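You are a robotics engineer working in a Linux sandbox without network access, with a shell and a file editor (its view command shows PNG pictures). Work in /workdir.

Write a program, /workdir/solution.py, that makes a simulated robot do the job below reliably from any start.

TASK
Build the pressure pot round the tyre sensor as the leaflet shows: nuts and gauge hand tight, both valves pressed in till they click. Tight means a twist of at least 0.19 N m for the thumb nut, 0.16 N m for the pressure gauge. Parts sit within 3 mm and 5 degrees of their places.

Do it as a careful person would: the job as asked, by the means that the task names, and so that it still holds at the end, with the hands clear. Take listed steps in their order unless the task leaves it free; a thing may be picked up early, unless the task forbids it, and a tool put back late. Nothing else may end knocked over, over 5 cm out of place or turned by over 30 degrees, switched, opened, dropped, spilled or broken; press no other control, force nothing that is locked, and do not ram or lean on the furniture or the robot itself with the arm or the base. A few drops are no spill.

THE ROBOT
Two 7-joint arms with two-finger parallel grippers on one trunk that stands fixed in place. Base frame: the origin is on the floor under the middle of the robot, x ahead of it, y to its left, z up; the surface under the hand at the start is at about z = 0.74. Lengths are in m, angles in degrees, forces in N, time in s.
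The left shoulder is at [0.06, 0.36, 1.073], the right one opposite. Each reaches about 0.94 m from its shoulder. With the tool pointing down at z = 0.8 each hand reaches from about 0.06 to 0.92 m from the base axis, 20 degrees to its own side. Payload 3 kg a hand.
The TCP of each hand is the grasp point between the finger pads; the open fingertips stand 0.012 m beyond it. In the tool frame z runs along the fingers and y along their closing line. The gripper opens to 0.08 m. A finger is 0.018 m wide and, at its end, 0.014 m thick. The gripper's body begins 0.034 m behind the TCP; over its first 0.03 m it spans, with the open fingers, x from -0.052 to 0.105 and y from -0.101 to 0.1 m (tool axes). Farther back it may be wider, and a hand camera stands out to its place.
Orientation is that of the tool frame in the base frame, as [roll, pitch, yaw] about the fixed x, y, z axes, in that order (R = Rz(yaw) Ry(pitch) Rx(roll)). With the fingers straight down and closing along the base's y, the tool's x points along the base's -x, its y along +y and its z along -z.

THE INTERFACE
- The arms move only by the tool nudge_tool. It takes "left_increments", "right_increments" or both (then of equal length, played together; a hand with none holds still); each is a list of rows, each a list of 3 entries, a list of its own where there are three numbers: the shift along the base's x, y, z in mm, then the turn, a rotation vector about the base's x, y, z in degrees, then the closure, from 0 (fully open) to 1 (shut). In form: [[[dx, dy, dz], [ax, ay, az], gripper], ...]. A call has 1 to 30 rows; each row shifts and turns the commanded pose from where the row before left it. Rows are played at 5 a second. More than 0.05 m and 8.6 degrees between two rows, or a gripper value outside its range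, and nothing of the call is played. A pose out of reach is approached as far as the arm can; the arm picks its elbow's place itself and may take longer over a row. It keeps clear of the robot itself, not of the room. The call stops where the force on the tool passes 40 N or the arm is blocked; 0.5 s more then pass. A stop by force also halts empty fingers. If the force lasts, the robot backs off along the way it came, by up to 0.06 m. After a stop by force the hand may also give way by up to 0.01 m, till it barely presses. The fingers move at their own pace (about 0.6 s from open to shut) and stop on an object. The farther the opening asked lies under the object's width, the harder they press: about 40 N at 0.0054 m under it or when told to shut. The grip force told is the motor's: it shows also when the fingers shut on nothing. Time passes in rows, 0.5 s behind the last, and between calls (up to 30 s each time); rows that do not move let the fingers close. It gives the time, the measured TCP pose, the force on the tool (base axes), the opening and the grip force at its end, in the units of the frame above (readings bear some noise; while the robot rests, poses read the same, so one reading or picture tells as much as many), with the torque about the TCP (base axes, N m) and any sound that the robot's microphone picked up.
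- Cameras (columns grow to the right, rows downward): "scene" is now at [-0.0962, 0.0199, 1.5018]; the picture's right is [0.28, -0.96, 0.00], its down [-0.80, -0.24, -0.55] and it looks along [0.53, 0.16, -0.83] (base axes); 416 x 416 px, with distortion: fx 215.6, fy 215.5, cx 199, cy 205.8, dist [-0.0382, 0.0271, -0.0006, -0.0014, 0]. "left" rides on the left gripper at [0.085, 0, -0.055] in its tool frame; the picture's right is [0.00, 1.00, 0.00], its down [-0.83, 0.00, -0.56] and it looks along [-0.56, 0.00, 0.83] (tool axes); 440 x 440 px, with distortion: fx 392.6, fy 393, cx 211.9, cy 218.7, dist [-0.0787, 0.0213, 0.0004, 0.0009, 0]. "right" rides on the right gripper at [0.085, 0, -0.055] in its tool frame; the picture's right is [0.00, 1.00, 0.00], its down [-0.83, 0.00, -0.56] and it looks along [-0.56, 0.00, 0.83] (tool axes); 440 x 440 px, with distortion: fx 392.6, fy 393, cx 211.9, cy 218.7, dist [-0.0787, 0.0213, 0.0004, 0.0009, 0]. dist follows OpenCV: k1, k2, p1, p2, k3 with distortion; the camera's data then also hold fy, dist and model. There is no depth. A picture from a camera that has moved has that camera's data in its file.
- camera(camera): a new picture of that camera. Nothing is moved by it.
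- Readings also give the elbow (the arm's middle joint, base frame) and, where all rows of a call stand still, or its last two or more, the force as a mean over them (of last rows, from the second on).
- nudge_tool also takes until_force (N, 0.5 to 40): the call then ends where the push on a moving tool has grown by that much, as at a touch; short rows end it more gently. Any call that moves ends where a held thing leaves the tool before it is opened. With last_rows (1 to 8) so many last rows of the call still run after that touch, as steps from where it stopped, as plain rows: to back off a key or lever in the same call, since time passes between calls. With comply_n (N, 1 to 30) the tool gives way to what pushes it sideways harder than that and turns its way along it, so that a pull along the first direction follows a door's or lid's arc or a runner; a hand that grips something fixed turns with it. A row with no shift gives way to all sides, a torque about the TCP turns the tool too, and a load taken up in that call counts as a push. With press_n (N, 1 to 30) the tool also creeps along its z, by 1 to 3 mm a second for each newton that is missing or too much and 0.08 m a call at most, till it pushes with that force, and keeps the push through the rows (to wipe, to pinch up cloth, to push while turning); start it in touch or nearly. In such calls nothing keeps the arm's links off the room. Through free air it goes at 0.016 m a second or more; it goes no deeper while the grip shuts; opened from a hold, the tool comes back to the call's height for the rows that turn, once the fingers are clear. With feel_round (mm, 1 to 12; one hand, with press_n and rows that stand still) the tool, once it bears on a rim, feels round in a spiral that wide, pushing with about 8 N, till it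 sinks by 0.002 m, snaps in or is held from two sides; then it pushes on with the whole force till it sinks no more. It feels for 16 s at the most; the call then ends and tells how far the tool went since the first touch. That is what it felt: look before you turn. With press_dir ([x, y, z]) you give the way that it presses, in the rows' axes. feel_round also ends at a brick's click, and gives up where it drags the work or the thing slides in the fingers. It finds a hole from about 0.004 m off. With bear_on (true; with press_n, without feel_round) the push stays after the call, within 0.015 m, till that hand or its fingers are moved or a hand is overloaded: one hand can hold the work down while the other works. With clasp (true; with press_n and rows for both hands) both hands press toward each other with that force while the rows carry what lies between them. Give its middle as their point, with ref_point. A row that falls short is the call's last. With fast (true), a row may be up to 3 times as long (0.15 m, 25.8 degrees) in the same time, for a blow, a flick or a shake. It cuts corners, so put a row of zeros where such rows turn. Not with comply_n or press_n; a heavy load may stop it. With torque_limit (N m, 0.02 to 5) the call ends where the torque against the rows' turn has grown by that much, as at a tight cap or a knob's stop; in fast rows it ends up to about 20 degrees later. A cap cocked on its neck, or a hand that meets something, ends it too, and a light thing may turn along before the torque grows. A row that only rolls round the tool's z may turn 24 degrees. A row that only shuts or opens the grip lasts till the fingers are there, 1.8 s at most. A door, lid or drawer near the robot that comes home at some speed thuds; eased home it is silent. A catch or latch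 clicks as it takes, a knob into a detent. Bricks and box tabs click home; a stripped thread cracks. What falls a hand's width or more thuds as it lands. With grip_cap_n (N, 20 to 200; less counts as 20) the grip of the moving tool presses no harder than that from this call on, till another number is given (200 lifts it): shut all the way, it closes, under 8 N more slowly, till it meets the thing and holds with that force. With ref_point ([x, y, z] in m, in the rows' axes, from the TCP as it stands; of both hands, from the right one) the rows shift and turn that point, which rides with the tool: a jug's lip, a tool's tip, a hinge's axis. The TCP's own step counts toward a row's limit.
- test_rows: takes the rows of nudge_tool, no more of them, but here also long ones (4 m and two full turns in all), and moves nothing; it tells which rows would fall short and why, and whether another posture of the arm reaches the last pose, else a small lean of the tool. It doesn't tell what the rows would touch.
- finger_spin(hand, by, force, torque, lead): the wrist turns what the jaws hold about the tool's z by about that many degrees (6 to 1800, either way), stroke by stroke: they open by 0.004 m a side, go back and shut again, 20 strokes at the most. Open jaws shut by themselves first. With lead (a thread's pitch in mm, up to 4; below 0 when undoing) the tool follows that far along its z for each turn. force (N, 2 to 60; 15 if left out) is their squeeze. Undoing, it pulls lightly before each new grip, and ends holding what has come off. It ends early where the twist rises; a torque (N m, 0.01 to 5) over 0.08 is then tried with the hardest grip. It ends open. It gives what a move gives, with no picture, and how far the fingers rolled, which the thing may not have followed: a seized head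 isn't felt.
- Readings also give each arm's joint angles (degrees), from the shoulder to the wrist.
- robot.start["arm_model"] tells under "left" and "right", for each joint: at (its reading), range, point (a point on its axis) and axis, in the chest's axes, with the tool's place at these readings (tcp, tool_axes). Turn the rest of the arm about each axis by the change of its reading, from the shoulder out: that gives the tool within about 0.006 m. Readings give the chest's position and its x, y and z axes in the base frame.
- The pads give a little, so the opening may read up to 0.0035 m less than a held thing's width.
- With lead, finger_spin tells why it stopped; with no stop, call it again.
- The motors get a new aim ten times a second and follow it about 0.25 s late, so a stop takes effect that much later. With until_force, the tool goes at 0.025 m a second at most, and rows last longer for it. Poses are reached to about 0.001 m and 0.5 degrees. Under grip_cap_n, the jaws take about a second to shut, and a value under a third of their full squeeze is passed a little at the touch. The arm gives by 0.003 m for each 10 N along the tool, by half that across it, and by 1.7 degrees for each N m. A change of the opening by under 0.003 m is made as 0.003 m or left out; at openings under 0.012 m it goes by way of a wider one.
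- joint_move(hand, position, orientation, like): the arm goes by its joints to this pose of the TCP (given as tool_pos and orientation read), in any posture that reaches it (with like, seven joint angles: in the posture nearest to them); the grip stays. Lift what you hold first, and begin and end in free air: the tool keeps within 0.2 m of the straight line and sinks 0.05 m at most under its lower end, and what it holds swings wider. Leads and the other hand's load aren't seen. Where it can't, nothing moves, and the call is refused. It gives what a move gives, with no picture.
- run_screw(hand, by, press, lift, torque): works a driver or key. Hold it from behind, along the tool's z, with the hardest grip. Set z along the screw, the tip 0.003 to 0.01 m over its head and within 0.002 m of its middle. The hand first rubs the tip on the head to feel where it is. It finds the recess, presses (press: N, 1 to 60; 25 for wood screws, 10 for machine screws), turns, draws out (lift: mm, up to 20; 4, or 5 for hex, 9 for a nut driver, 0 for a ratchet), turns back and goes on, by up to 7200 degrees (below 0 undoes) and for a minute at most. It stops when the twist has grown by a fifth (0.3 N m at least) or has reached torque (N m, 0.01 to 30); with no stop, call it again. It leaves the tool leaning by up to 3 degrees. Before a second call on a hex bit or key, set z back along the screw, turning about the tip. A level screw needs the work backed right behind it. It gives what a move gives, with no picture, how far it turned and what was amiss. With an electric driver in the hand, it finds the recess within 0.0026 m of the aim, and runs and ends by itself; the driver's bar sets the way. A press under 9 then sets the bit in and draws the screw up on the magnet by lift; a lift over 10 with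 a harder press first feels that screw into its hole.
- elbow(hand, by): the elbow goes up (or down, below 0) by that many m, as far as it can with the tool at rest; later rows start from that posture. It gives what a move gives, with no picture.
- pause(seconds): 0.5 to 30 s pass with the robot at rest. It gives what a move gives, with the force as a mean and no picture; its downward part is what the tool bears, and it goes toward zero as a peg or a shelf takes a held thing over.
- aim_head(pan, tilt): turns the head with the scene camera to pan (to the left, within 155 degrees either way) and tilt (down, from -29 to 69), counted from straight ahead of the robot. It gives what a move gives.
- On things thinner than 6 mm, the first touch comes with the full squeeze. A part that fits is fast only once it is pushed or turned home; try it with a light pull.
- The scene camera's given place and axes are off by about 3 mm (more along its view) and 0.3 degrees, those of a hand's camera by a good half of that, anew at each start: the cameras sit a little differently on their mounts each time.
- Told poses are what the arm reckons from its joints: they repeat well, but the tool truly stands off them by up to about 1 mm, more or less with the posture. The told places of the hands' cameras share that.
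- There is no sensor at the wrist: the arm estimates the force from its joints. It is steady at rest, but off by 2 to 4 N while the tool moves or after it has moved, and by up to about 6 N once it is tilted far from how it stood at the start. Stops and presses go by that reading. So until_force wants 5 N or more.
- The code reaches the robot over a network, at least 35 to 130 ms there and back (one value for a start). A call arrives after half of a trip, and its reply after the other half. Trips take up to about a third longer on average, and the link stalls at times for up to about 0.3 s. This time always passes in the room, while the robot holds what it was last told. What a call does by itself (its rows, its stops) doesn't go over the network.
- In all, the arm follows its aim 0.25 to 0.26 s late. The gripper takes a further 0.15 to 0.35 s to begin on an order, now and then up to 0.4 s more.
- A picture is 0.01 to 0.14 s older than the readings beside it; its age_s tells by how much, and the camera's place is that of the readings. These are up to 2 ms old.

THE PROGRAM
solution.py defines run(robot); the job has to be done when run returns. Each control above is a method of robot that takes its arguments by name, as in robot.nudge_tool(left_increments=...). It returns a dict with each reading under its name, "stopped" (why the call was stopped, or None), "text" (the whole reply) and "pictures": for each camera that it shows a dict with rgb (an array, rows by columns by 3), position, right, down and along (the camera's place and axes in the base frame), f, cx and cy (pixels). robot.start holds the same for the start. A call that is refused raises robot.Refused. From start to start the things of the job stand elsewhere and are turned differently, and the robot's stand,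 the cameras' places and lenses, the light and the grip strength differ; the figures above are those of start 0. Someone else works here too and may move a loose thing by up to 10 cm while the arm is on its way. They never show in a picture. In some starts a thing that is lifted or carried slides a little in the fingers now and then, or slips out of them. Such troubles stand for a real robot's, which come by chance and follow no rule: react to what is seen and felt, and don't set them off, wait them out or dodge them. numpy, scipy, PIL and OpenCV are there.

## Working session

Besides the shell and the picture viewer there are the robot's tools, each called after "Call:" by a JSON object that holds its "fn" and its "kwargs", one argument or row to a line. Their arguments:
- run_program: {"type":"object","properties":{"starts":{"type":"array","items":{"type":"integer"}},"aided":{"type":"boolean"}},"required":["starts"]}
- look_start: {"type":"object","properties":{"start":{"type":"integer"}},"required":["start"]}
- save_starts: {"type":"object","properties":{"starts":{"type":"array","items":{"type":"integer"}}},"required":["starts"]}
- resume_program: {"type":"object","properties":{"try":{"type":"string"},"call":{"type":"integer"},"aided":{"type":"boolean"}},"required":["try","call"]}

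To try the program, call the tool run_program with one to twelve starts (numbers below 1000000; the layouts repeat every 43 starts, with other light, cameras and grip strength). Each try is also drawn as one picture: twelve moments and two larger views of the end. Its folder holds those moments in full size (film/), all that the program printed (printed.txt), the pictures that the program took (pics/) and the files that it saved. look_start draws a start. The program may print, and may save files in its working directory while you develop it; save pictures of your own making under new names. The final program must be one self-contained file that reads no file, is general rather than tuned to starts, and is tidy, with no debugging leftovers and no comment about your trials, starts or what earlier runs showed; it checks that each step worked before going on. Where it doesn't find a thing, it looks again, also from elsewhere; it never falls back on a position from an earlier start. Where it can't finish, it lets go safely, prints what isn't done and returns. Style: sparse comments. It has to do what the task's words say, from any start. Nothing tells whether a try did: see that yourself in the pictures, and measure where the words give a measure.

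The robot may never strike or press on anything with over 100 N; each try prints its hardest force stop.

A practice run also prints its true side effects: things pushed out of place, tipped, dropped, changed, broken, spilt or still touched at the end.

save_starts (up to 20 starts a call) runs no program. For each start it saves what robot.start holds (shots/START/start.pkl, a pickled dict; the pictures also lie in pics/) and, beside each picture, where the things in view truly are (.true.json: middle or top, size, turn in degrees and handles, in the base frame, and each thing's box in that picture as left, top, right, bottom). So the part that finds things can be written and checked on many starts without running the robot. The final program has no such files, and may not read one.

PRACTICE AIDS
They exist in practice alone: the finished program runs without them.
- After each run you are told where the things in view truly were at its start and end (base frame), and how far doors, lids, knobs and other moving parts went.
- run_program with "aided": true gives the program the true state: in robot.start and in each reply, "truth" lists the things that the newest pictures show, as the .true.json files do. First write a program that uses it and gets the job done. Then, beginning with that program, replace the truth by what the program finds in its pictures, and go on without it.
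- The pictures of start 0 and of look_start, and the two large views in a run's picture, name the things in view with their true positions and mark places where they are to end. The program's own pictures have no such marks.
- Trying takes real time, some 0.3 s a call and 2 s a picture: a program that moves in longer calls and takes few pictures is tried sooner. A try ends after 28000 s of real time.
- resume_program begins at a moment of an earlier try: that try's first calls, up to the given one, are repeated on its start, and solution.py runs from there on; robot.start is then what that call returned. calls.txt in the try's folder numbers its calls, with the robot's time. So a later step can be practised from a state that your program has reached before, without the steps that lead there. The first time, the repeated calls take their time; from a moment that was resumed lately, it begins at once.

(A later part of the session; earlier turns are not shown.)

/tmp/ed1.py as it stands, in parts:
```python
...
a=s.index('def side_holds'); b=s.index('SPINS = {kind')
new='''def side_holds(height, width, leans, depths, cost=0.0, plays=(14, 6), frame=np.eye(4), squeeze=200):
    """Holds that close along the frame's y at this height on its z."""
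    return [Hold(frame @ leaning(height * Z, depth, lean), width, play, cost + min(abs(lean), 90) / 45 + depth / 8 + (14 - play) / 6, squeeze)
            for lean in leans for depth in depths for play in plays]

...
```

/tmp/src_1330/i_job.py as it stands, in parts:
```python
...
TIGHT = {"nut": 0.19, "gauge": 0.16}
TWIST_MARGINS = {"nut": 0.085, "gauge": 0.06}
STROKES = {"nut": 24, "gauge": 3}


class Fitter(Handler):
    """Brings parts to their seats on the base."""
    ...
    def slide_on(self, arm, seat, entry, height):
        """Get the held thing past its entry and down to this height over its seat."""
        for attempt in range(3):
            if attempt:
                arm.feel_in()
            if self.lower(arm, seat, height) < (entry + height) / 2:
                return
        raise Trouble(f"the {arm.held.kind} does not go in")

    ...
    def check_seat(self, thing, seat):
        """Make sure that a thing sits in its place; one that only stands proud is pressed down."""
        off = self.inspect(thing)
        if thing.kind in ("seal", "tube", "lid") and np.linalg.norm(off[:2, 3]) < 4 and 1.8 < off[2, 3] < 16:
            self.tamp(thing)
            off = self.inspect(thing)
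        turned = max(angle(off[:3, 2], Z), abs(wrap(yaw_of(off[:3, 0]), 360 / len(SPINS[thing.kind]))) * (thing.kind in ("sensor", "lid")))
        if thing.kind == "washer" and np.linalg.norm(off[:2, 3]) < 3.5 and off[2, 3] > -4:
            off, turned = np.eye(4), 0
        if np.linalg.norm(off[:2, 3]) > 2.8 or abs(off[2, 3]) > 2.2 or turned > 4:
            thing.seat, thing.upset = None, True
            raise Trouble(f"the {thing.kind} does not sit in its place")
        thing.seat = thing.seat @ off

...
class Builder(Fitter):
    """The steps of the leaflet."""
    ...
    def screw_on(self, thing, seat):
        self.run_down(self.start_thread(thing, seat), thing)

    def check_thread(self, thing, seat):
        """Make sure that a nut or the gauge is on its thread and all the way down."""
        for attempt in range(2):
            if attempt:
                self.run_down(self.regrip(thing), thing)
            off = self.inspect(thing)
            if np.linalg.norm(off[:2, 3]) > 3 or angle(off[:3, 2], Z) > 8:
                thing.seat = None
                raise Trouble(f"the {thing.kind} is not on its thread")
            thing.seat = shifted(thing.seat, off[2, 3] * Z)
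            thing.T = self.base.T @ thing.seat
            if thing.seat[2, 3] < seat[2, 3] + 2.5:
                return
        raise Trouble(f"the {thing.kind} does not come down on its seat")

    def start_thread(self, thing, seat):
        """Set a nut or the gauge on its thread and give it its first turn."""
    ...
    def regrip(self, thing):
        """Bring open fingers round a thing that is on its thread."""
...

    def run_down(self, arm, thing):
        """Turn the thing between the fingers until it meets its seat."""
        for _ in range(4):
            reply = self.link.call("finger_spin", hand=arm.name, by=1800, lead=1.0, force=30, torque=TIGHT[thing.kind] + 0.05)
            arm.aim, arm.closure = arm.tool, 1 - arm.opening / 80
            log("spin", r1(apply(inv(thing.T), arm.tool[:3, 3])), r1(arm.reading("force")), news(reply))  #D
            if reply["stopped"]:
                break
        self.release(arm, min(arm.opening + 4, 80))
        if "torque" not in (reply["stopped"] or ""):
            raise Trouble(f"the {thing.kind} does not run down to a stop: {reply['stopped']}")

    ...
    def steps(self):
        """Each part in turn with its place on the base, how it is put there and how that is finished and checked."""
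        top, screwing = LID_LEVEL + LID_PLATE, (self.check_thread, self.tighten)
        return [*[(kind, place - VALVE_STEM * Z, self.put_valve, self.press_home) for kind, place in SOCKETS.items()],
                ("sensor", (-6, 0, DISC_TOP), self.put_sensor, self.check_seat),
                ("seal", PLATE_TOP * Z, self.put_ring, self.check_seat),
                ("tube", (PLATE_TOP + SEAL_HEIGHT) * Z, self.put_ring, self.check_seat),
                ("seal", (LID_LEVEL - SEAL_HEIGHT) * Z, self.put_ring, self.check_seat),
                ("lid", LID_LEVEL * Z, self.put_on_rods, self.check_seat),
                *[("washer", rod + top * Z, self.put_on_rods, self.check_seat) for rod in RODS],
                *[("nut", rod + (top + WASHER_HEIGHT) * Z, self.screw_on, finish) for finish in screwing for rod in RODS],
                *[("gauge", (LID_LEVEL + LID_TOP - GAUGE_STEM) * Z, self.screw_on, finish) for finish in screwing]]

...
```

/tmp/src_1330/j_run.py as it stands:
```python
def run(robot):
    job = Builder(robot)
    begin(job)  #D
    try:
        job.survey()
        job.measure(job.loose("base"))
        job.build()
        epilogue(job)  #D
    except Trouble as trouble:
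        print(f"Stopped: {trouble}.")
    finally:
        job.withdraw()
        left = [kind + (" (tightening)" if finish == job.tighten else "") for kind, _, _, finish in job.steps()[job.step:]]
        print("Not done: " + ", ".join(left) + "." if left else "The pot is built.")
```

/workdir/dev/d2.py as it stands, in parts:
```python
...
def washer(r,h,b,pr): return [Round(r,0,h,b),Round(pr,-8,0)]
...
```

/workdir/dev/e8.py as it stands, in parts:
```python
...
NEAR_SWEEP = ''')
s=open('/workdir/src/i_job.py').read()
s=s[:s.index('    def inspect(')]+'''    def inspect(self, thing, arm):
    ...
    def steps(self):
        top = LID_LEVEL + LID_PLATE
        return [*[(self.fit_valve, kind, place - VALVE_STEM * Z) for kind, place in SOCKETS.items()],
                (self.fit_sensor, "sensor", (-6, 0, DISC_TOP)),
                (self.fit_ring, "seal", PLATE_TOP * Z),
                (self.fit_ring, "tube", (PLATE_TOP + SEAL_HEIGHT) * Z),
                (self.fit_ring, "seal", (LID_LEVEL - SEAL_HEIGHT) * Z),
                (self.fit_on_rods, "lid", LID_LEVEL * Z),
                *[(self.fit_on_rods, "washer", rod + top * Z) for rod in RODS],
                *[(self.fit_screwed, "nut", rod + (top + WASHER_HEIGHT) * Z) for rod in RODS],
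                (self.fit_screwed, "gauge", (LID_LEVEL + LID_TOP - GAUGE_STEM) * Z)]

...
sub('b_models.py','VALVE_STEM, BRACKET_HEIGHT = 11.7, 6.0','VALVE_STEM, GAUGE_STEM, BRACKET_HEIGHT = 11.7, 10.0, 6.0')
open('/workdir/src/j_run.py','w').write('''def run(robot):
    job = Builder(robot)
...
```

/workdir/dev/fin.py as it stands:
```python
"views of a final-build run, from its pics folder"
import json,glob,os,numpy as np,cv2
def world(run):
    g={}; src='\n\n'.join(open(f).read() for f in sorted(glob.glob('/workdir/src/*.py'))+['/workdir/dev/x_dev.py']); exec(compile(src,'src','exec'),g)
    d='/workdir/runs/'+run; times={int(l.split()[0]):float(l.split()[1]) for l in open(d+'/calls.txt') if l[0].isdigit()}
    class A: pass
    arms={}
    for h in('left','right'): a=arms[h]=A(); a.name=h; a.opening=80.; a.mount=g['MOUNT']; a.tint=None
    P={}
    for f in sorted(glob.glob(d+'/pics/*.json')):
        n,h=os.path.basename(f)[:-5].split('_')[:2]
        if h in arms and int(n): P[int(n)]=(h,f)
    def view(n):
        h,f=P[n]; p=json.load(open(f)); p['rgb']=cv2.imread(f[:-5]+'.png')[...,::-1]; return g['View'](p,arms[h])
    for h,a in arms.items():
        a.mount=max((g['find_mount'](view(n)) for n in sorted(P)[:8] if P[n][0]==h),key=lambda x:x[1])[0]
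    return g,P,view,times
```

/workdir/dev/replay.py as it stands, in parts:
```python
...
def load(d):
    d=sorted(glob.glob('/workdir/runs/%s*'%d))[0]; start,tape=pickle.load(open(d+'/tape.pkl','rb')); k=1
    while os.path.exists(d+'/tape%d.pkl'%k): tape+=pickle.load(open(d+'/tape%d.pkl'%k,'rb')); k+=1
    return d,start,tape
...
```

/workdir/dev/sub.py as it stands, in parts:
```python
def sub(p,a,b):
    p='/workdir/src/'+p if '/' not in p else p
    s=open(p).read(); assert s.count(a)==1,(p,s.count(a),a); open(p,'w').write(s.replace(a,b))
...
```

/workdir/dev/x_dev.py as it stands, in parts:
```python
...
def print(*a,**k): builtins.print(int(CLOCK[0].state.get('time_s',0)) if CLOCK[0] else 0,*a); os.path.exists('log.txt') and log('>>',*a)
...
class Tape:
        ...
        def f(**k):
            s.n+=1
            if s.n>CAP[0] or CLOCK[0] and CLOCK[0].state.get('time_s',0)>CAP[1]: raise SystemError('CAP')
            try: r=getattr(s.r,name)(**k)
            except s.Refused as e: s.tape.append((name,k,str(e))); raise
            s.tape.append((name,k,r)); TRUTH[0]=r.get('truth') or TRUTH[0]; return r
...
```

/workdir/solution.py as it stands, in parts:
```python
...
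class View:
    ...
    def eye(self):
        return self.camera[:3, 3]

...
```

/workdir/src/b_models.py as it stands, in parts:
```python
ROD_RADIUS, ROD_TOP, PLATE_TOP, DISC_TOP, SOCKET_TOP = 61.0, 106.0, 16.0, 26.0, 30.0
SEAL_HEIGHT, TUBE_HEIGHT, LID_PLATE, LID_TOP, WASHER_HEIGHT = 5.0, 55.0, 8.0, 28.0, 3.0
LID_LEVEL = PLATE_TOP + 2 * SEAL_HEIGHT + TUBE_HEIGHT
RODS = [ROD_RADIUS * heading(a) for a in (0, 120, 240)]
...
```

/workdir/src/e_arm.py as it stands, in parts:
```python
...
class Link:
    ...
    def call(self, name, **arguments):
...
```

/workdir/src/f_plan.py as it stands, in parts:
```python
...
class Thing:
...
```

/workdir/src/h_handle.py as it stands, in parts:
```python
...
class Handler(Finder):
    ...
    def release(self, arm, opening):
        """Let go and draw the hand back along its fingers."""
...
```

```bash
cd /workdir/dev; cat > /tmp/m3.py <<'E'
from replay import *
import glob,os,numpy as np
for d in sorted(glob.glob('/workdir/runs/0[2-4]*')):
    if not os.path.exists(d+'/tape.pkl') or not os.path.exists(d+'/log.txt'): continue
    L=open(d+'/log.txt').read()
    if 'STEP 11' not in L or 'TRUE' not in L: continue
    print(os.path.basename(d),[(l.split()[0],l.split()[2]) for l in L.split('\n') if ' STEP ' in l and int(l.split()[2])>4])
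    _,start,tape=load(os.path.basename(d)); last=None;t=0
    for n,k,r in tape:
        if isinstance(r,str): continue
        t=r.get('time_s',t); T=r.get('truth')
        if not T: continue
        T=T.get('things',T) if isinstance(T,dict) else T
        s=[x for x in T if x['name']=='rubber seal' and abs(x['centre'][2]-.829)<.004]; b=[x for x in T if x['name']=='pot base']
        if s and b:
            y=np.radians(b[0]['yaw']+90); R=np.array([[np.cos(y),np.sin(y)],[-np.sin(y),np.cos(y)]])
            o=np.round(R@(np.array(s[0]['centre'][:2])-b[0]['centre'][:2])*1e3-[10,0],1).tolist()
            if o!=last: print('   ',t,o,s[0]['centre'],s[0].get('yaw'),s[0].get('tilt'),b[0]['centre'],b[0]['yaw'])
            last=o
E
export PYTHONPATH=.:$PYTHONPATH; OFFLINE=1 timeout 500 python3 /tmp/m3.py | cut -c1-260
```

```text
039_start18 [('615', '5'), ('661', '6'), ('719', '7'), ('764', '8'), ('800', '9'), ('842', '10'), ('1078', '11'), ('1295', '12'), ('1534', '13'), ('1555', '14'), ('1578', '15'), ('1596', '16'), ('1719', '17')]
    651.7 [0.0, 0.8] [0.664, 0.055, 0.829] -131.0 0 [0.654, 0.054, 0.804] -89.0
    654.0 [-1.0, 0.8] [0.663, 0.055, 0.829] -132.0 0 [0.654, 0.054, 0.804] -89.0
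    689.1 [-2.0, 0.9] [0.663, 0.055, 0.829] -132.0 0 [0.655, 0.054, 0.804] -89.0
    708.6 [-1.0, 0.8] [0.664, 0.055, 0.829] -132.0 0 [0.655, 0.054, 0.804] -89.0
    709.4 [-2.0, 0.9] [0.663, 0.055, 0.829] -132.0 0 [0.655, 0.054, 0.804] -89.0
    793.1 [-1.0, 0.8] [0.664, 0.055, 0.829] -132.0 0 [0.655, 0.054, 0.804] -89.0
    905.7 [-1.0, 1.0] [0.664, 0.055, 0.829] -132.0 0 [0.655, 0.054, 0.804] -90.0
    1068.7 [-2.0, 1.0] [0.663, 0.055, 0.83] -132.0 0 [0.655, 0.054, 0.804] -90.0
    1125.1 [-2.0, 0.9] [0.662, 0.055, 0.83] -132.0 0 [0.654, 0.054, 0.804] -89.0
    1132.3 [-3.0, 0.9] [0.662, 0.055, 0.83] -132.0 0 [0.655, 0.054, 0.804] -89.0
    1195.6 [-2.0, 0.9] [0.662, 0.055, 0.83] -132.0 1 [0.654, 0.054, 0.804] -89.0
    1259.7 [-3.0, 0.9] [0.661, 0.055, 0.829] -132.0 0 [0.654, 0.054, 0.804] -89.0
    1373.9 [-4.0, 0.9] [0.661, 0.055, 0.829] -132.0 0 [0.655, 0.054, 0.804] -89.0
    1547.8 [-4.0, -0.1] [0.661, 0.054, 0.829] -132.0 0 [0.655, 0.054, 0.804] -89.0
    1627.4 [-3.0, -0.1] [0.662, 0.054, 0.829] -132.0 0 [0.655, 0.054, 0.804] -89.0
039_start31 [('520', '5'), ('564', '6'), ('616', '7'), ('660', '8'), ('704', '9'), ('824', '10'), ('1024', '11'), ('1273', '12'), ('1555', '13'), ('1575', '14'), ('1601', '15'), ('1622', '16'), ('1745', '17')]
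    556.0 [0.0, -0.5] [0.419, 0.061, 0.83] -100.0 0 [0.42, 0.071, 0.804] 177.0
    557.1 [1.0, -0.4] [0.419, 0.06, 0.829] -99.0 0 [0.42, 0.071, 0.804] 177.0
    813.1 [0.1, -1.5] [0.417, 0.06, 0.829] -99.0 0 [0.419, 0.07, 0.804] 177.0
    855.5 [0.1, -1.6] [0.417, 0.06, 0.829] -99.0 0 [0.419, 0.07, 0.804] 178.0
    1105.5 [-0.9, -1.5] [0.417, 0.06, 0.83] -99.0 0 [0.419, 0.069, 0.804] 177.0
    1456.2 [0.1, -2.5] [0.417, 0.06, 0.829] -99.0 0 [0.42, 0.07, 0.804] 177.0
    1520.7 [-0.9, -1.5] [0.417, 0.06, 0.829] -99.0 0 [0.419, 0.069, 0.804] 177.0
    1569.0 [0.1, -1.5] [0.417, 0.06, 0.829] -99.0 0 [0.419, 0.07, 0.804] 177.0
    1590.4 [0.1, -2.5] [0.417, 0.06, 0.829] -99.0 0 [0.42, 0.07, 0.804] 177.0
    1611.3 [0.1, -1.5] [0.418, 0.06, 0.829] -99.0 0 [0.42, 0.07, 0.804] 177.0
    1656.1 [0.1, -2.5] [0.417, 0.06, 0.829] -99.0 0 [0.42, 0.07, 0.804] 177.0
    1773.2 [0.1, -1.5] [0.418, 0.06, 0.829] -99.0 0 [0.42, 0.07, 0.804] 177.0
    1789.5 [-0.9, -1.5] [0.418, 0.06, 0.829] -99.0 0 [0.42, 0.069, 0.804] 177.0
039_start38 [('504', '5'), ('556', '6'), ('610', '7'), ('692', '8'), ('742', '9'), ('785', '10'), ('1039', '11'), ('1252', '12'), ('1457', '13'), ('1480', '14'), ('1501', '15'), ('1523', '16'), ('1655', '17')]
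    545.1 [-1.0, 0.0] [0.715, 0.04, 0.83] 155.0 0 [0.706, 0.04, 0.804] -90.0
    545.9 [-1.0, -1.0] [0.715, 0.039, 0.83] 155.0 0 [0.706, 0.04, 0.804] -90.0
040_start16 [('512', '5'), ('554', '6'), ('610', '7'), ('660', '8'), ('702', '9'), ('745', '10'), ('816', '11'), ('874', '12'), ('992', '13')]
    545.5 [-1.0, 1.0] [0.567, 0.144, 0.83] -144.0 0 [0.558, 0.143, 0.804] -90.0
    966.7 [-0.0, 0.0] [0.568, 0.143, 0.829] -144.0 0 [0.558, 0.143, 0.804] -90.0
    973.6 [-1.0, 0.0] [0.567, 0.143, 0.829] -144.0 0 [0.558, 0.143, 0.804] -90.0
    1031.6 [-0.0, 0.0] [0.568, 0.143, 0.829] -144.0 0 [0.558, 0.143, 0.804] -90.0
    1032.9 [-0.0, 1.0] [0.568, 0.144, 0.829] -144.0 0 [0.558, 0.143, 0.804] -90.0
    1037.2 [-0.0, 0.0] [0.568, 0.143, 0.829] -144.0 0 [0.558, 0.143, 0.804] -90.0
    1043.2 [-0.8, 0.9] [0.498, 0.149, 0.829] -100.0 0 [0.492, 0.142, 0.804] -46.0
040_start22 [('557', '5'), ('605', '6'), ('662', '7'), ('708', '8'), ('748', '9'), ('788', '10'), ('867', '11'), ('927', '12'), ('992', '13')]
    594.9 [1.0, -1.0] [0.566, 0.139, 0.83] -174.0 1 [0.555, 0.14, 0.804] -90.0
    595.7 [-0.0, 0.0] [0.565, 0.14, 0.83] -174.0 1 [0.555, 0.14, 0.804] -90.0
    652.5 [-0.0, 1.0] [0.565, 0.141, 0.829] -173.0 0 [0.555, 0.14, 0.804] -90.0
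    699.1 [-0.0, 0.0] [0.565, 0.14, 0.829] -174.0 0 [0.555, 0.14, 0.804] -90.0
    779.4 [-1.0, 0.0] [0.565, 0.14, 0.829] -174.0 0 [0.556, 0.14, 0.804] -90.0
    780.6 [-1.0, 1.0] [0.565, 0.141, 0.829] -174.0 0 [0.556, 0.14, 0.804] -90.0
    848.8 [-0.0, 0.0] [0.566, 0.14, 0.829] -174.0 0 [0.556, 0.14, 0.804] -90.0
    850.2 [-0.0, 1.0] [0.566, 0.141, 0.829] -174.0 0 [0.556, 0.14, 0.804] -90.0
    1043.5 [-2.2, 0.4] [0.545, 0.141, 0.829] -138.0 0 [0.539, 0.136, 0.804] -53.0
040_start41 [('450', '5'), ('544', '6'), ('634', '7'), ('681', '8'), ('736', '9'), ('776', '10'), ('832', '11'), ('1029', '12'), ('1082', '13')]
    534.8 [-1.0, 0.0] [0.665, 0.04, 0.83] -7.0 0 [0.656, 0.04, 0.804] -90.0
    624.1 [0.0, 0.0] [0.666, 0.04, 0.829] -7.0 0 [0.656, 0.04, 0.804] -90.0
    671.4 [0.0, 1.0] [0.666, 0.041, 0.829] -7.0 0 [0.656, 0.04, 0.804] -90.0
    1009.8 [0.0, 0.0] [0.666, 0.041, 0.829] -7.0 0 [0.656, 0.041, 0.804] -90.0
    1015.4 [0.0, 1.0] [0.666, 0.041, 0.829] -7.0 0 [0.656, 0.04, 0.804] -90.0
    1130.5 [-1.5, 1.1] [0.64, 0.057, 0.829] 6.0 0 [0.632, 0.054, 0.804] -77.0
041_start14 [('682', '5'), ('778', '6'), ('965', '7'), ('1045', '8'), ('1132', '9'), ('1219', '10'), ('1275', '11'), ('1391', '12'), ('1672', '13')]
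    768.5 [1.0, -2.0] [0.616, 0.088, 0.83] -15.0 0 [0.605, 0.09, 0.804] -90.0
    770.6 [2.0, -2.0] [0.617, 0.088, 0.829] -15.0 0 [0.605, 0.09, 0.804] -90.0
    1256.3 [1.0, -1.0] [0.617, 0.089, 0.829] -15.0 0 [0.606, 0.09, 0.804] -90.0
041_start26 [('892', '5'), ('979', '6'), ('1031', '7'), ('1203', '8'), ('1373', '9'), ('1547', '10'), ('1654', '11'), ('1720', '12'), ('1785', '13')]
    970.4 [-1.0, 0.0] [0.514, 0.14, 0.829] 169.0 0 [0.505, 0.14, 0.804] -90.0
    971.2 [0.0, -1.0] [0.515, 0.139, 0.83] 169.0 0 [0.505, 0.14, 0.804] -90.0
    972.3 [0.0, 0.0] [0.515, 0.14, 0.829] 169.0 0 [0.505, 0.14, 0.804] -90.0
    1621.9 [0.0, -1.0] [0.515, 0.139, 0.829] 169.0 0 [0.505, 0.14, 0.804] -90.0
    1701.4 [0.0, 0.0] [0.515, 0.14, 0.829] 169.0 0 [0.505, 0.14, 0.804] -90.0
    1767.3 [0.0, -1.0] [0.516, 0.139, 0.829] 169.0 0 [0.506, 0.14, 0.804] -90.0
    1770.0 [0.0, 0.0] [0.516, 0.14, 0.829] 169.0 0 [0.506, 0.14, 0.804] -90.0
042_start11 [('642', '5'), ('687', '6'), ('953', '7'), ('1044', '8'), ('1154', '9'), ('1240', '10'), ('1339', '11'), ('1491', '12'), ('1598', '13')]
    677.9 [-0.0, -0.3] [0.555, 0.117, 0.829] -3.0 0 [0.545, 0.117, 0.804] -88.0
    680.1 [0.0, 0.7] [0.555, 0.117, 0.829] -3.0 0 [0.545, 0.116, 0.804] -88.0
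    715.9 [-2.0, 0.7] [0.553, 0.118, 0.829] -4.0 0 [0.545, 0.117, 0.804] -88.0
    1329.5 [-1.9, 1.7] [0.553, 0.119, 0.829] -4.0 0 [0.545, 0.117, 0.804] -88.0
```

```bash
cd /workdir/runs; grep -h " spin " */log.txt | sed 's/.*fingers rolled: [0-9.-]* | strokes: [0-9]*//' | sort | uniq -c; grep -h "fingers rolled" */printed.txt | cut -c1-260 | head -30; for d in 043* 044* 045*; do echo $d $(grep -E " (roll|spin|pull) " $d/log.txt | awk '{if($2=="roll")printf "r"; else if($2=="pull") printf " p%s",$3; else {for(i=1;i<=NF;i++) if($i=="rolled:") printf " %d/%s",$(i+1),$(i+4); if($0~/stopped/) printf " ; "}}'); done; cat ../dev/x_fast.py
```

```text
     84 
     56  | stopped: the twist at the wrist rose to the torque asked for
 732 spin [1.3, 1.4, 4.8] [-2.3, -1.0, 0.0] 0.03 86.2 37.6 fingers rolled: 360.0 | strokes: 3
 796 spin [1.7, 0.4, 2.3] [-1.5, -1.8, 2.1] 0.13 106.0 37.6 fingers rolled: 920.0 | strokes: 6
 865 spin [0.8, 0.2, 0.3] [-1.1, -1.4, 0.2] 0.02 -42.8 37.6 fingers rolled: 724.0 | strokes: 7 | stopped: the twist at the wrist rose to the torque asked for
 878 spin [0.9, 0.3, 0.5] [-0.8, -0.9, 0.5] 0.05 -39.6 37.6 fingers rolled: 1.0 | strokes: 2 | stopped: the twist at the wrist rose to the torque asked for
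 891 spin [0.5, 0.0, 0.5] [-1.8, -1.1, 0.0] 0.02 -36.2 37.6 fingers rolled: 2.0 | strokes: 2 | stopped: the twist at the wrist rose to the torque asked for
 903 spin [0.3, -0.1, 0.5] [-0.7, -0.5, 0.1] 0.06 -33.8 37.6 fingers rolled: 1.0 | strokes: 2 | stopped: the twist at the wrist rose to the torque asked for
 916 spin [0.4, -0.4, 0.6] [-1.5, -1.5, -0.1] 0.07 -31.3 37.6 fingers rolled: 1.0 | strokes: 2 | stopped: the twist at the wrist rose to the torque asked for
 787 spin 3.7 [0.2, -0.2, 16.5] [0.9, -1.0, 0.5] fingers rolled: 920.0 | strokes: 6
 852 spin 1.2 [0.3, 0.8, 16.5] [0.9, 0.3, -0.3] fingers rolled: 900.0 | strokes: 6
 878 spin 0.8 [0.6, 0.6, 16.5] [0.4, -0.5, 0.3] fingers rolled: 124.0 | strokes: 3 | stopped: the twist at the wrist rose to the torque asked for
 996 spin 3.8 [1.0, 0.1, 15.6] [1.6, 0.2, 0.6] fingers rolled: 940.0 | strokes: 6
1059 spin 1.6 [1.0, -0.9, 15.6] [0.5, -0.6, 1.1] fingers rolled: 890.0 | strokes: 6
1109 spin 1.3 [1.2, -0.9, 15.6] [0.8, 1.4, -0.1] fingers rolled: 353.0 | strokes: 5 | stopped: the twist at the wrist rose to the torque asked for
1215 spin 3.2 [0.7, 0.0, 15.5] [1.0, 0.0, 1.3] fingers rolled: 940.0 | strokes: 6
1280 spin 0.8 [0.9, -0.1, 15.5] [-0.3, 0.1, 0.2] fingers rolled: 900.0 | strokes: 6
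1305 spin 0.9 [-0.3, -0.2, 15.5] [0.1, 0.2, 0.9] fingers rolled: 101.0 | strokes: 3 | stopped: the twist at the wrist rose to the torque asked for
1368 spin 1.1 [0.0, 0.2, 17.2] [0.7, 0.8, 0.7] fingers rolled: 154.0 | strokes: 6 | stopped: the twist at the wrist rose to the torque asked for
1401 spin 0.8 [0.1, -0.5, 17.6] [-0.5, 0.2, 0.6] fingers rolled: 22.0 | strokes: 2 | stopped: the twist at the wrist rose to the torque asked for
1477 spin 2.0 [-1.8, -2.2, 17.3] [-0.5, -0.8, -0.3] fingers rolled: 344.0 | strokes: 6 | stopped: the twist at the wrist rose to the torque asked for
1509 spin 0.8 [-0.7, -0.5, 17.2] [2.0, -0.9, -0.1] fingers rolled: 38.0 | strokes: 2 | stopped: the twist at the wrist rose to the torque asked for
1566 spin 1.6 [-1.7, -1.0, 16.1] [-0.5, -0.1, 0.3] fingers rolled: 283.0 | strokes: 5 | stopped: the twist at the wrist rose to the torque asked for
1622 spin 0.9 [-1.1, -1.1, 17.4] [-0.1, 0.2, -0.9] fingers rolled: 222.0 | strokes: 5 | stopped: the twist at the wrist rose to the torque asked for
1685 spin -0.2 [-2.2, -1.5, 17.1] [-1.1, 0.2, -0.8] fingers rolled: 181.0 | strokes: 6 | stopped: the twist at the wrist rose to the torque asked for
1724 spin -0.0 [-0.5, -1.4, 17.3] [0.3, -1.0, -0.8] fingers rolled: 41.0 | strokes: 2 | stopped: the twist at the wrist rose to the torque asked for
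1755 spin 0.5 [-1.2, 0.6, 16.7] [1.3, -0.1, -0.7] fingers rolled: 45.0 | strokes: 2 | stopped: the twist at the wrist rose to the torque asked for
1833 spin 3.4 [-0.5, -0.2, 16.9] [1.1, -0.3, 0.3] fingers rolled: 400.0 | strokes: 8 | stopped: the twist at the wrist rose to the torque asked for
1871 spin 0.6 [-0.8, -0.8, 17.1] [0.1, -0.2, -0.2] fingers rolled: 128.0 | strokes: 3 | stopped: the twist at the wrist rose to the torque asked for
1908 spin 0.3 [-0.7, -0.2, 17.3] [0.0, -0.4, 0.1] fingers rolled: 38.0 | strokes: 2 | stopped: the twist at the wrist rose to the torque asked for
1939 spin 0.7 [-0.3, 0.2, 16.6] [0.2, 0.0, 0.0] fingers rolled: 47.0 | strokes: 2 | stopped: the twist at the wrist rose to the torque asked for
1983 spin 1.3 [-0.8, -1.3, 17.2] [0.2, 0.7, 0.5] fingers rolled: 185.0 | strokes: 4 | stopped: the twist at the wrist rose to the torque asked for
043_start107
043_start119 rrrr p4.7 940/6 900/6 85/3 ; rrrr p5.6 930/6 900/6 98/3 ; rrrr p4.5 940/6 900/6 64/3 ; rrrr p3.2 804/7 ;
043_start122 rrrr p5.4 920/6 900/6 149/3 ; rrrr p5.4 930/6 900/6 64/3 ; rrrr p5.3 940/6 900/6 56/2 ; rrrr p3.0 805/7 ;
043_start126 rrrr p5.5 940/6 900/6 125/3 ; rrrr p4.0 940/6 900/6 98/3 ; rrrr p5.6 940/6 900/6 64/3 ; rrrr p2.5 815/7 ;
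044_start132 rrrr p4.4 940/6 900/6 101/3 ; rrrr p4.4 910/6 910/6 99/3 ; rrrr p5.5 940/6 900/6 98/3 ; rrrr p2.4 811/7 ;
044_start133 rrrr p6.1 920/6 900/6 117/3 ; rrrr p4.6 920/6 900/6 100/3 ; rrrr p5.7 940/6 900/6 101/3 ; rrrr p3.0 804/7 ;
044_start138 rrrr p3.9 940/6 900/6 101/3 ; rrrr p4.5 930/6 900/6 64/3 ; rrrr p5.6 940/6 900/6 64/3 ; rrrr p2.2 815/7 ;
044_start96 rrrr p6.1 940/6 900/6 101/3 ; rrrr p4.3 950/6 900/6 101/3 ; rrrr p6.5 910/6 900/6 101/3 ; rrrr p2.7 795/7 ;
045_start104 rrrr p5.3 920/6 900/6 100/3 ; rrrr p5.6 930/6 900/6 99/3 ; rrrr p5.1 940/6 900/6 98/3 ; rrrr p2.2 821/7 ;
045_start110 rrrr p5.7 940/6 900/6 101/3 ; rrrr p5.4 940/6 900/6 101/3 ; rrrr p5.4 930/6 900/6 64/3 ; rrrr p2.4 789/7 ;
045_start150 rrrr p4.8 950/6 900/6 101/3 ; rrrr p4.6 950/6 900/6 98/3 ; rrrr p5.3 950/6 900/6 64/3 ; rrrr p2.4 799/7 ;
045_start99 rrrr p6.4 940/6 900/6 101/3 ; rrrr p5.2 950/6 900/6 101/3 ; rrrr p5.4 950/6 900/6 101/3 ; rrrr p2.7 799/7 ;
def _run_down(self, arm, thing):
    arm.grip(HOLDS[thing.kind][0].width + 8); self.release(arm, HOLDS[thing.kind][0].width + 8)
def _check(self, thing, seat):
    thing.seat = shifted(thing.seat, 3 * Z); off = self.inspect(thing)
    if np.linalg.norm(off[:2, 3]) > 3 or angle(off[:3, 2], Z) > 8:
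        thing.seat = None
        raise Trouble(f"the {thing.kind} is not on its thread")
    thing.seat = shifted(thing.seat, off[2, 3] * Z); thing.T = self.base.T @ thing.seat
Builder.run_down=_run_down; Builder.check_thread=_check
_steps=Builder.steps
Builder.steps=lambda j:[s for s in _steps(j) if s[3]!=j.tighten]
_thread=Builder.start_thread
def _fthread(self,thing,seat):
    if thing.kind!='gauge': return _thread(self,thing,seat)
    arm,seat=self.bring(thing,seat,LID_LEVEL+LID_TOP-seat[2,3]); self.lower(arm,seat,2)
    thing.seat,thing.T,arm.held=seat,self.base.T@seat,None; self.world.things.append(thing); return arm
Builder.start_thread=_fthread
CAP[:]=[1500,2200]
```

```bash
cd /workdir/dev; export PYTHONPATH=.:$PYTHONPATH; cat > /tmp/m4.py <<'E'
from replay import *
_,start,tape=load('045_start104')
for n,k,r in tape:
    if n=='finger_spin': print(k,{a:b for a,b in r.items() if not a.startswith(('left_','right_','chest','head','text'))})
E
python3 /tmp/m4.py | cut -c1-330; grep -h "spin" ../runs/031*/printed.txt ../runs/031*/log.txt 2>/dev/null | head -3; python3 - <<'E'
from replay import *
import glob,os
for d in sorted(glob.glob('/workdir/runs/03[01]*')):
    try: _,s,t=load(os.path.basename(d))
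    except Exception as e: continue
    for n,k,r in t:
        if n=='finger_spin' and k['by']<1800 and not isinstance(r,str): print(d,k,r['stopped'],r.get('fingers rolled'))
E
```

```text
{'hand': 'left', 'by': 1800, 'lead': 1.0, 'force': 30, 'torque': 0.24} {'stopped': None, 'time_s': 839.5, 'fingers rolled': 920.0, 'strokes': 6, 'pictures': {}}
{'hand': 'left', 'by': 1800, 'lead': 1.0, 'force': 30, 'torque': 0.24} {'stopped': None, 'time_s': 901.9, 'fingers rolled': 900.0, 'strokes': 6, 'pictures': {}}
{'hand': 'left', 'by': 1800, 'lead': 1.0, 'force': 30, 'torque': 0.24} {'stopped': 'the twist at the wrist rose to the torque asked for', 'time_s': 926.8, 'fingers rolled': 100.0, 'strokes': 3, 'pictures': {}}
{'hand': 'left', 'by': 1800, 'lead': 1.0, 'force': 30, 'torque': 0.24} {'stopped': None, 'time_s': 1089.9, 'fingers rolled': 930.0, 'strokes': 6, 'pictures': {}}
{'hand': 'left', 'by': 1800, 'lead': 1.0, 'force': 30, 'torque': 0.24} {'stopped': None, 'time_s': 1152.0, 'fingers rolled': 900.0, 'strokes': 6, 'pictures': {}}
{'hand': 'left', 'by': 1800, 'lead': 1.0, 'force': 30, 'torque': 0.24} {'stopped': 'the twist at the wrist rose to the torque asked for', 'time_s': 1177.3, 'fingers rolled': 99.0, 'strokes': 3, 'pictures': {}}
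{'hand': 'right', 'by': 1800, 'lead': 1.0, 'force': 30, 'torque': 0.24} {'stopped': None, 'time_s': 1299.8, 'fingers rolled': 940.0, 'strokes': 6, 'pictures': {}}
{'hand': 'right', 'by': 1800, 'lead': 1.0, 'force': 30, 'torque': 0.24} {'stopped': None, 'time_s': 1361.8, 'fingers rolled': 900.0, 'strokes': 6, 'pictures': {}}
{'hand': 'right', 'by': 1800, 'lead': 1.0, 'force': 30, 'torque': 0.24} {'stopped': 'the twist at the wrist rose to the torque asked for', 'time_s': 1386.9, 'fingers rolled': 98.0, 'strokes': 3, 'pictures': {}}
{'hand': 'right', 'by': 1800, 'lead': 1.0, 'force': 30, 'torque': 0.21000000000000002} {'stopped': 'the twist at the wrist rose to the torque asked for', 'time_s': 1578.8, 'fingers rolled': 821.0, 'strokes': 7, 'pictures': {}}
 732 spin [1.3, 1.4, 4.8] [-2.3, -1.0, 0.0] 0.03 86.2 37.6 fingers rolled: 360.0 | strokes: 3
 796 spin [1.7, 0.4, 2.3] [-1.5, -1.8, 2.1] 0.13 106.0 37.6 fingers rolled: 920.0 | strokes: 6
 865 spin [0.8, 0.2, 0.3] [-1.1, -1.4, 0.2] 0.02 -42.8 37.6 fingers rolled: 724.0 | strokes: 7 | stopped: the twist at the wrist rose to the torque asked for
/workdir/runs/031_start1 {'hand': 'right', 'by': 360, 'lead': 1.0, 'torque': 0.26} None 360.0
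```

```bash
cd /workdir/dev; export PYTHONPATH=.:$PYTHONPATH; for f in ../runs/0{39,40,41,42,43,44,45}*/log.txt; do awk '/STEP 5/{a=1} /STEP 6/{a=0} a&&/inspect/{print $4,$5,$6}' $f; done | tr '\n' ' '; cat > /tmp/e1.py <<'E'
from sub import *
sub('i_job.py','''STROKES = {"nut": 24, "gauge": 3}
''','''STROKES = {"nut": 24, "gauge": 3}
# The turn after its start that leaves a nut just clear of its washer.
LOOSE_RUN = 1800
''')
sub('i_job.py','''        self.run_down(self.start_thread(thing, seat), thing)
''','''        """The nuts stay loose until all are on: a single tight one tilts the lid and squeezes the seal out."""
        self.run_down(self.start_thread(thing, seat), thing, LOOSE_RUN if thing.kind == "nut" else np.inf)

    def snug(self, thing, seat):
        self.run_down(self.regrip(thing), thing)
''')
sub('i_job.py','''            if attempt:
                self.run_down(self.regrip(thing), thing)
''','''            if attempt:
                self.snug(thing, seat)
''')
sub('i_job.py','is on its thread and all the way down.','is on its thread and down at its seat.')
sub('i_job.py','''    def run_down(self, arm, thing):
        """Turn the thing between the fingers until it meets its seat."""
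        for _ in range(4):
            reply = self.link.call("finger_spin", hand=arm.name, by=1800, lead=1.0, force=30, torque=TIGHT[thing.kind] + 0.05)
            arm.aim, arm.closure = arm.tool, 1 - arm.opening / 80
''','''    def run_down(self, arm, thing, by=np.inf):
        """Turn the thing between the fingers by about this much, or until it meets its seat."""
        for _ in range(4):
            reply = self.link.call("finger_spin", hand=arm.name, by=min(by, 1800), lead=1.0, force=30, torque=TIGHT[thing.kind] + 0.05)
            arm.aim, arm.closure = arm.tool, 1 - arm.opening / 80
            by -= reply.get("fingers rolled", 0)
''')
sub('i_job.py','''            if reply["stopped"]:
                break
        self.release(arm, min(arm.opening + 4, 80))
        if "torque" not in (reply["stopped"] or ""):
''','''            if reply["stopped"] or by < 90:
                break
        self.release(arm, min(arm.opening + 4, 80))
        if by >= 90 and "torque" not in (reply["stopped"] or ""):
''')
sub('i_job.py','''        top, screwing = LID_LEVEL + LID_PLATE, (self.check_thread, self.tighten)
''','''        top = LID_LEVEL + LID_PLATE
''')
sub('i_job.py','''self.screw_on, finish) for finish in screwing for rod in RODS],''','''self.screw_on, finish)
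                  for finish in (self.check_thread, self.snug, self.tighten) for rod in RODS],''')
sub('i_job.py','''self.screw_on, finish) for finish in screwing]]''','''self.screw_on, finish)
                  for finish in (self.check_thread, self.tighten)]]''')
sub('i_job.py','''        if np.linalg.norm(off[:2, 3]) > 2.8 or abs(off[2, 3]) > 2.2 or turned > 4:
''','''        unguided = thing.kind == "seal" and seat[2, 3] > DISC_TOP
        if np.linalg.norm(off[:2, 3]) > (2.1 if unguided and not thing.upset else 2.8) or abs(off[2, 3]) > 2.2 or turned > 4:
''')
sub('j_run.py','''for kind, _, _, finish in job.steps()[job.step:]]''','''
                for kind, _, _, finish in job.steps()[job.step:] if finish != job.snug]''')
sub('j_run.py','else "") \n','else "")\n')
E
python3 /tmp/e1.py; cat ../src/j_run.py; python3 build.py --final; python3 /tmp/lint.py; diff /tmp/src_1330/i_job.py ../src/i_job.py; grep -n "upset" ../src/*.py | cut -c1-170
```

```text
[0.1, -0.8, 0.2, [0.9, -0.1, 0.4, [0.3, -0.8, 0.3, [-0.7, -0.4, 0.2, [-0.0, -0.3, 0.2, [-0.9, 0.3, 0.2, [0.3, 0.3, 0.5, [-0.4, 2.0, 0.2, [-0.6, 0.6, 0.3, [-0.7, 0.2, 0.1, [0.1, 0.7, 0.1, [-1.3, 1.0, 0.1, [-1.5, -0.1, 0.2, [0.1, 0.9, 0.3, [-0.9, -0.6, 0.1, [0.5, -2.6, 0.3, [-0.3, 1.3, 0.4, [0.3, 0.8, 0.2, [-0.4, 0.1, 0.3, [-1.2, 0.8, 0.0, [0.4, 0.6, 0.2, [-1.0, 0.8, 0.3, [-0.5, -0.2, 0.2, [-0.3, -1.7, 0.2, [-0.1, 1.2, 0.3, def run(robot):
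    job = Builder(robot)
    begin(job)  #D
    try:
        job.survey()
        job.measure(job.loose("base"))
        job.build()
        epilogue(job)  #D
    except Trouble as trouble:
        print(f"Stopped: {trouble}.")
    finally:
        job.withdraw()
        left = [kind + (" (tightening)" if finish == job.tighten else "")
                for kind, _, _, finish in job.steps()[job.step:] if finish != job.snug]
        print("Not done: " + ", ".join(left) + "." if left else "The pot is built.")
unused top []
unused local lines {'eye'}
unused local lines {'eye'}
unused local snug {'seat'}
attrs never read []
max line 140 0
triple blank 0
4a5,6
> # The turn after its start that leaves a nut just clear of its washer.
> LOOSE_RUN = 1800
114c116,117
<         if np.linalg.norm(off[:2, 3]) > 2.8 or abs(off[2, 3]) > 2.2 or turned > 4:
---
>         unguided = thing.kind == "seal" and seat[2, 3] > DISC_TOP
>         if np.linalg.norm(off[:2, 3]) > (2.1 if unguided and not thing.upset else 2.8) or abs(off[2, 3]) > 2.2 or turned > 4:
219c222,226
<         self.run_down(self.start_thread(thing, seat), thing)
---
>         """The nuts stay loose until all are on: a single tight one tilts the lid and squeezes the seal out."""
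>         self.run_down(self.start_thread(thing, seat), thing, LOOSE_RUN if thing.kind == "nut" else np.inf)
> 
>     def snug(self, thing, seat):
>         self.run_down(self.regrip(thing), thing)
222c229
<         """Make sure that a nut or the gauge is on its thread and all the way down."""
---
>         """Make sure that a nut or the gauge is on its thread and down at its seat."""
225c232
<                 self.run_down(self.regrip(thing), thing)
---
>                 self.snug(thing, seat)
277,278c284,285
<     def run_down(self, arm, thing):
<         """Turn the thing between the fingers until it meets its seat."""
---
>     def run_down(self, arm, thing, by=np.inf):
>         """Turn the thing between the fingers by about this much, or until it meets its seat."""
280c287
<             reply = self.link.call("finger_spin", hand=arm.name, by=1800, lead=1.0, force=30, torque=TIGHT[thing.kind] + 0.05)
---
>             reply = self.link.call("finger_spin", hand=arm.name, by=min(by, 1800), lead=1.0, force=30, torque=TIGHT[thing.kind] + 0.05)
281a289
>             by -= reply.get("fingers rolled", 0)
283c291
<             if reply["stopped"]:
---
>             if reply["stopped"] or by < 90:
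286c294
<         if "torque" not in (reply["stopped"] or ""):
---
>         if by >= 90 and "torque" not in (reply["stopped"] or ""):
313c321
<         top, screwing = LID_LEVEL + LID_PLATE, (self.check_thread, self.tighten)
---
>         top = LID_LEVEL + LID_PLATE
321,322c329,332
<                 *[("nut", rod + (top + WASHER_HEIGHT) * Z, self.screw_on, finish) for finish in screwing for rod in RODS],
<                 *[("gauge", (LID_LEVEL + LID_TOP - GAUGE_STEM) * Z, self.screw_on, finish) for finish in screwing]]
---
>                 *[("nut", rod + (top + WASHER_HEIGHT) * Z, self.screw_on, finish)
>                   for finish in (self.check_thread, self.snug, self.tighten) for rod in RODS],
>                 *[("gauge", (LID_LEVEL + LID_TOP - GAUGE_STEM) * Z, self.screw_on, finish)
>                   for finish in (self.check_thread, self.tighten)]]
../src/d_detect.py:248:    if thing.upset and kind in ("lid", "seal"):
../src/d_detect.py:250:    if thing.upset and kind != "base" or ATTITUDES[kind] is TUMBLES:
../src/d_detect.py:258:    if kind in ("lid", "sensor") and thing.upset and abs(T[2, 2]) > 0.6:
../src/f_plan.py:7:        self.views, self.seat, self.upset = [], None, False
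../src/g_find.py:105:        place, thing.upset = np.array([*thing.centre[:2], BOARD_Z]), True
../src/h_handle.py:270:        thing.upset = True
../src/h_handle.py:321:        arm.held.upset |= T[2, 2] < 0.98
../src/i_job.py:117:        if np.linalg.norm(off[:2, 3]) > (2.1 if unguided and not thing.upset else 2.8) or abs(off[2, 3]) > 2.2 or turned > 4:
../src/i_job.py:118:            thing.seat, thing.upset = None, True
../src/i_job.py:377:        thing.upset |= lost
```

```bash
cd /workdir/dev; export PYTHONPATH=.:$PYTHONPATH; cat > /tmp/e2.py <<'E'
from sub import *
sub('f_plan.py','self.views, self.seat, self.upset = [], None, False','self.views, self.seat, self.upset, self.misfits = [], None, False, 0')
sub('i_job.py','''        unguided = thing.kind == "seal" and seat[2, 3] > DISC_TOP
        if np.linalg.norm(off[:2, 3]) > (2.1 if unguided and not thing.upset else 2.8) or abs(off[2, 3]) > 2.2 or turned > 4:
            thing.seat, thing.upset = None, True
''','''        unguided = thing.kind == "seal" and seat[2, 3] > DISC_TOP
        if np.linalg.norm(off[:2, 3]) > (2.1 if unguided and thing.misfits < 2 else 2.8) or abs(off[2, 3]) > 2.2 or turned > 4:
            thing.seat, thing.upset, thing.misfits = None, True, thing.misfits + 1
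''')
E
python3 /tmp/e2.py; python3 build.py --final; python3 /tmp/lint.py; cp ../solution.py /tmp/final_1405.py; cat > /tmp/t5.py <<'E'
import importlib.util,numpy as np
s=importlib.util.spec_from_file_location('s','/workdir/solution.py');m=importlib.util.module_from_spec(s);s.loader.exec_module(m)
j=m.Builder.__new__(m.Builder)
print([(k,f.__name__) for k,_,_,f in j.steps()])
class L:
    def __init__(s,left): s.left=left
    def call(s,n,**k):
        r=min(k['by'],920,s.left); s.left-=r; print('  ',k); return {'stopped':None if s.left else 'the twist at the wrist rose to the torque asked for','fingers rolled':float(r)}
class A: name='left';tool=np.eye(4);opening=30.
j.release=lambda *a:None; j.start_thread=lambda *a:A(); j.regrip=lambda *a:A()
for kind,left in(('nut',1950),('gauge',800)):
    j.link=L(left); t=m.Thing(kind,np.eye(4)); j.screw_on(t,None); print(kind,j.link.left)
    if kind=='nut': j.snug(t,None); print(j.link.left)
E
python3 /tmp/t5.py
```

```text
unused top []
unused local lines {'eye'}
unused local lines {'eye'}
unused local snug {'seat'}
attrs never read []
max line 140 0
triple blank 0
[('safety valve', 'press_home'), ('filler valve', 'press_home'), ('sensor', 'check_seat'), ('seal', 'check_seat'), ('tube', 'check_seat'), ('seal', 'check_seat'), ('lid', 'check_seat'), ('washer', 'check_seat'), ('washer', 'check_seat'), ('washer', 'check_seat'), ('nut', 'check_thread'), ('nut', 'check_thread'), ('nut', 'check_thread'), ('nut', 'snug'), ('nut', 'snug'), ('nut', 'snug'), ('nut', 'tighten'), ('nut', 'tighten'), ('nut', 'tighten'), ('gauge', 'check_thread'), ('gauge', 'tighten')]
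   {'hand': 'left', 'by': 1800, 'lead': 1.0, 'force': 30, 'torque': 0.24}
   {'hand': 'left', 'by': 880.0, 'lead': 1.0, 'force': 30, 'torque': 0.24}
nut 150.0
   {'hand': 'left', 'by': 1800, 'lead': 1.0, 'force': 30, 'torque': 0.24}
0.0
   {'hand': 'left', 'by': 1800, 'lead': 1.0, 'force': 30, 'torque': 0.21000000000000002}
gauge 0
```

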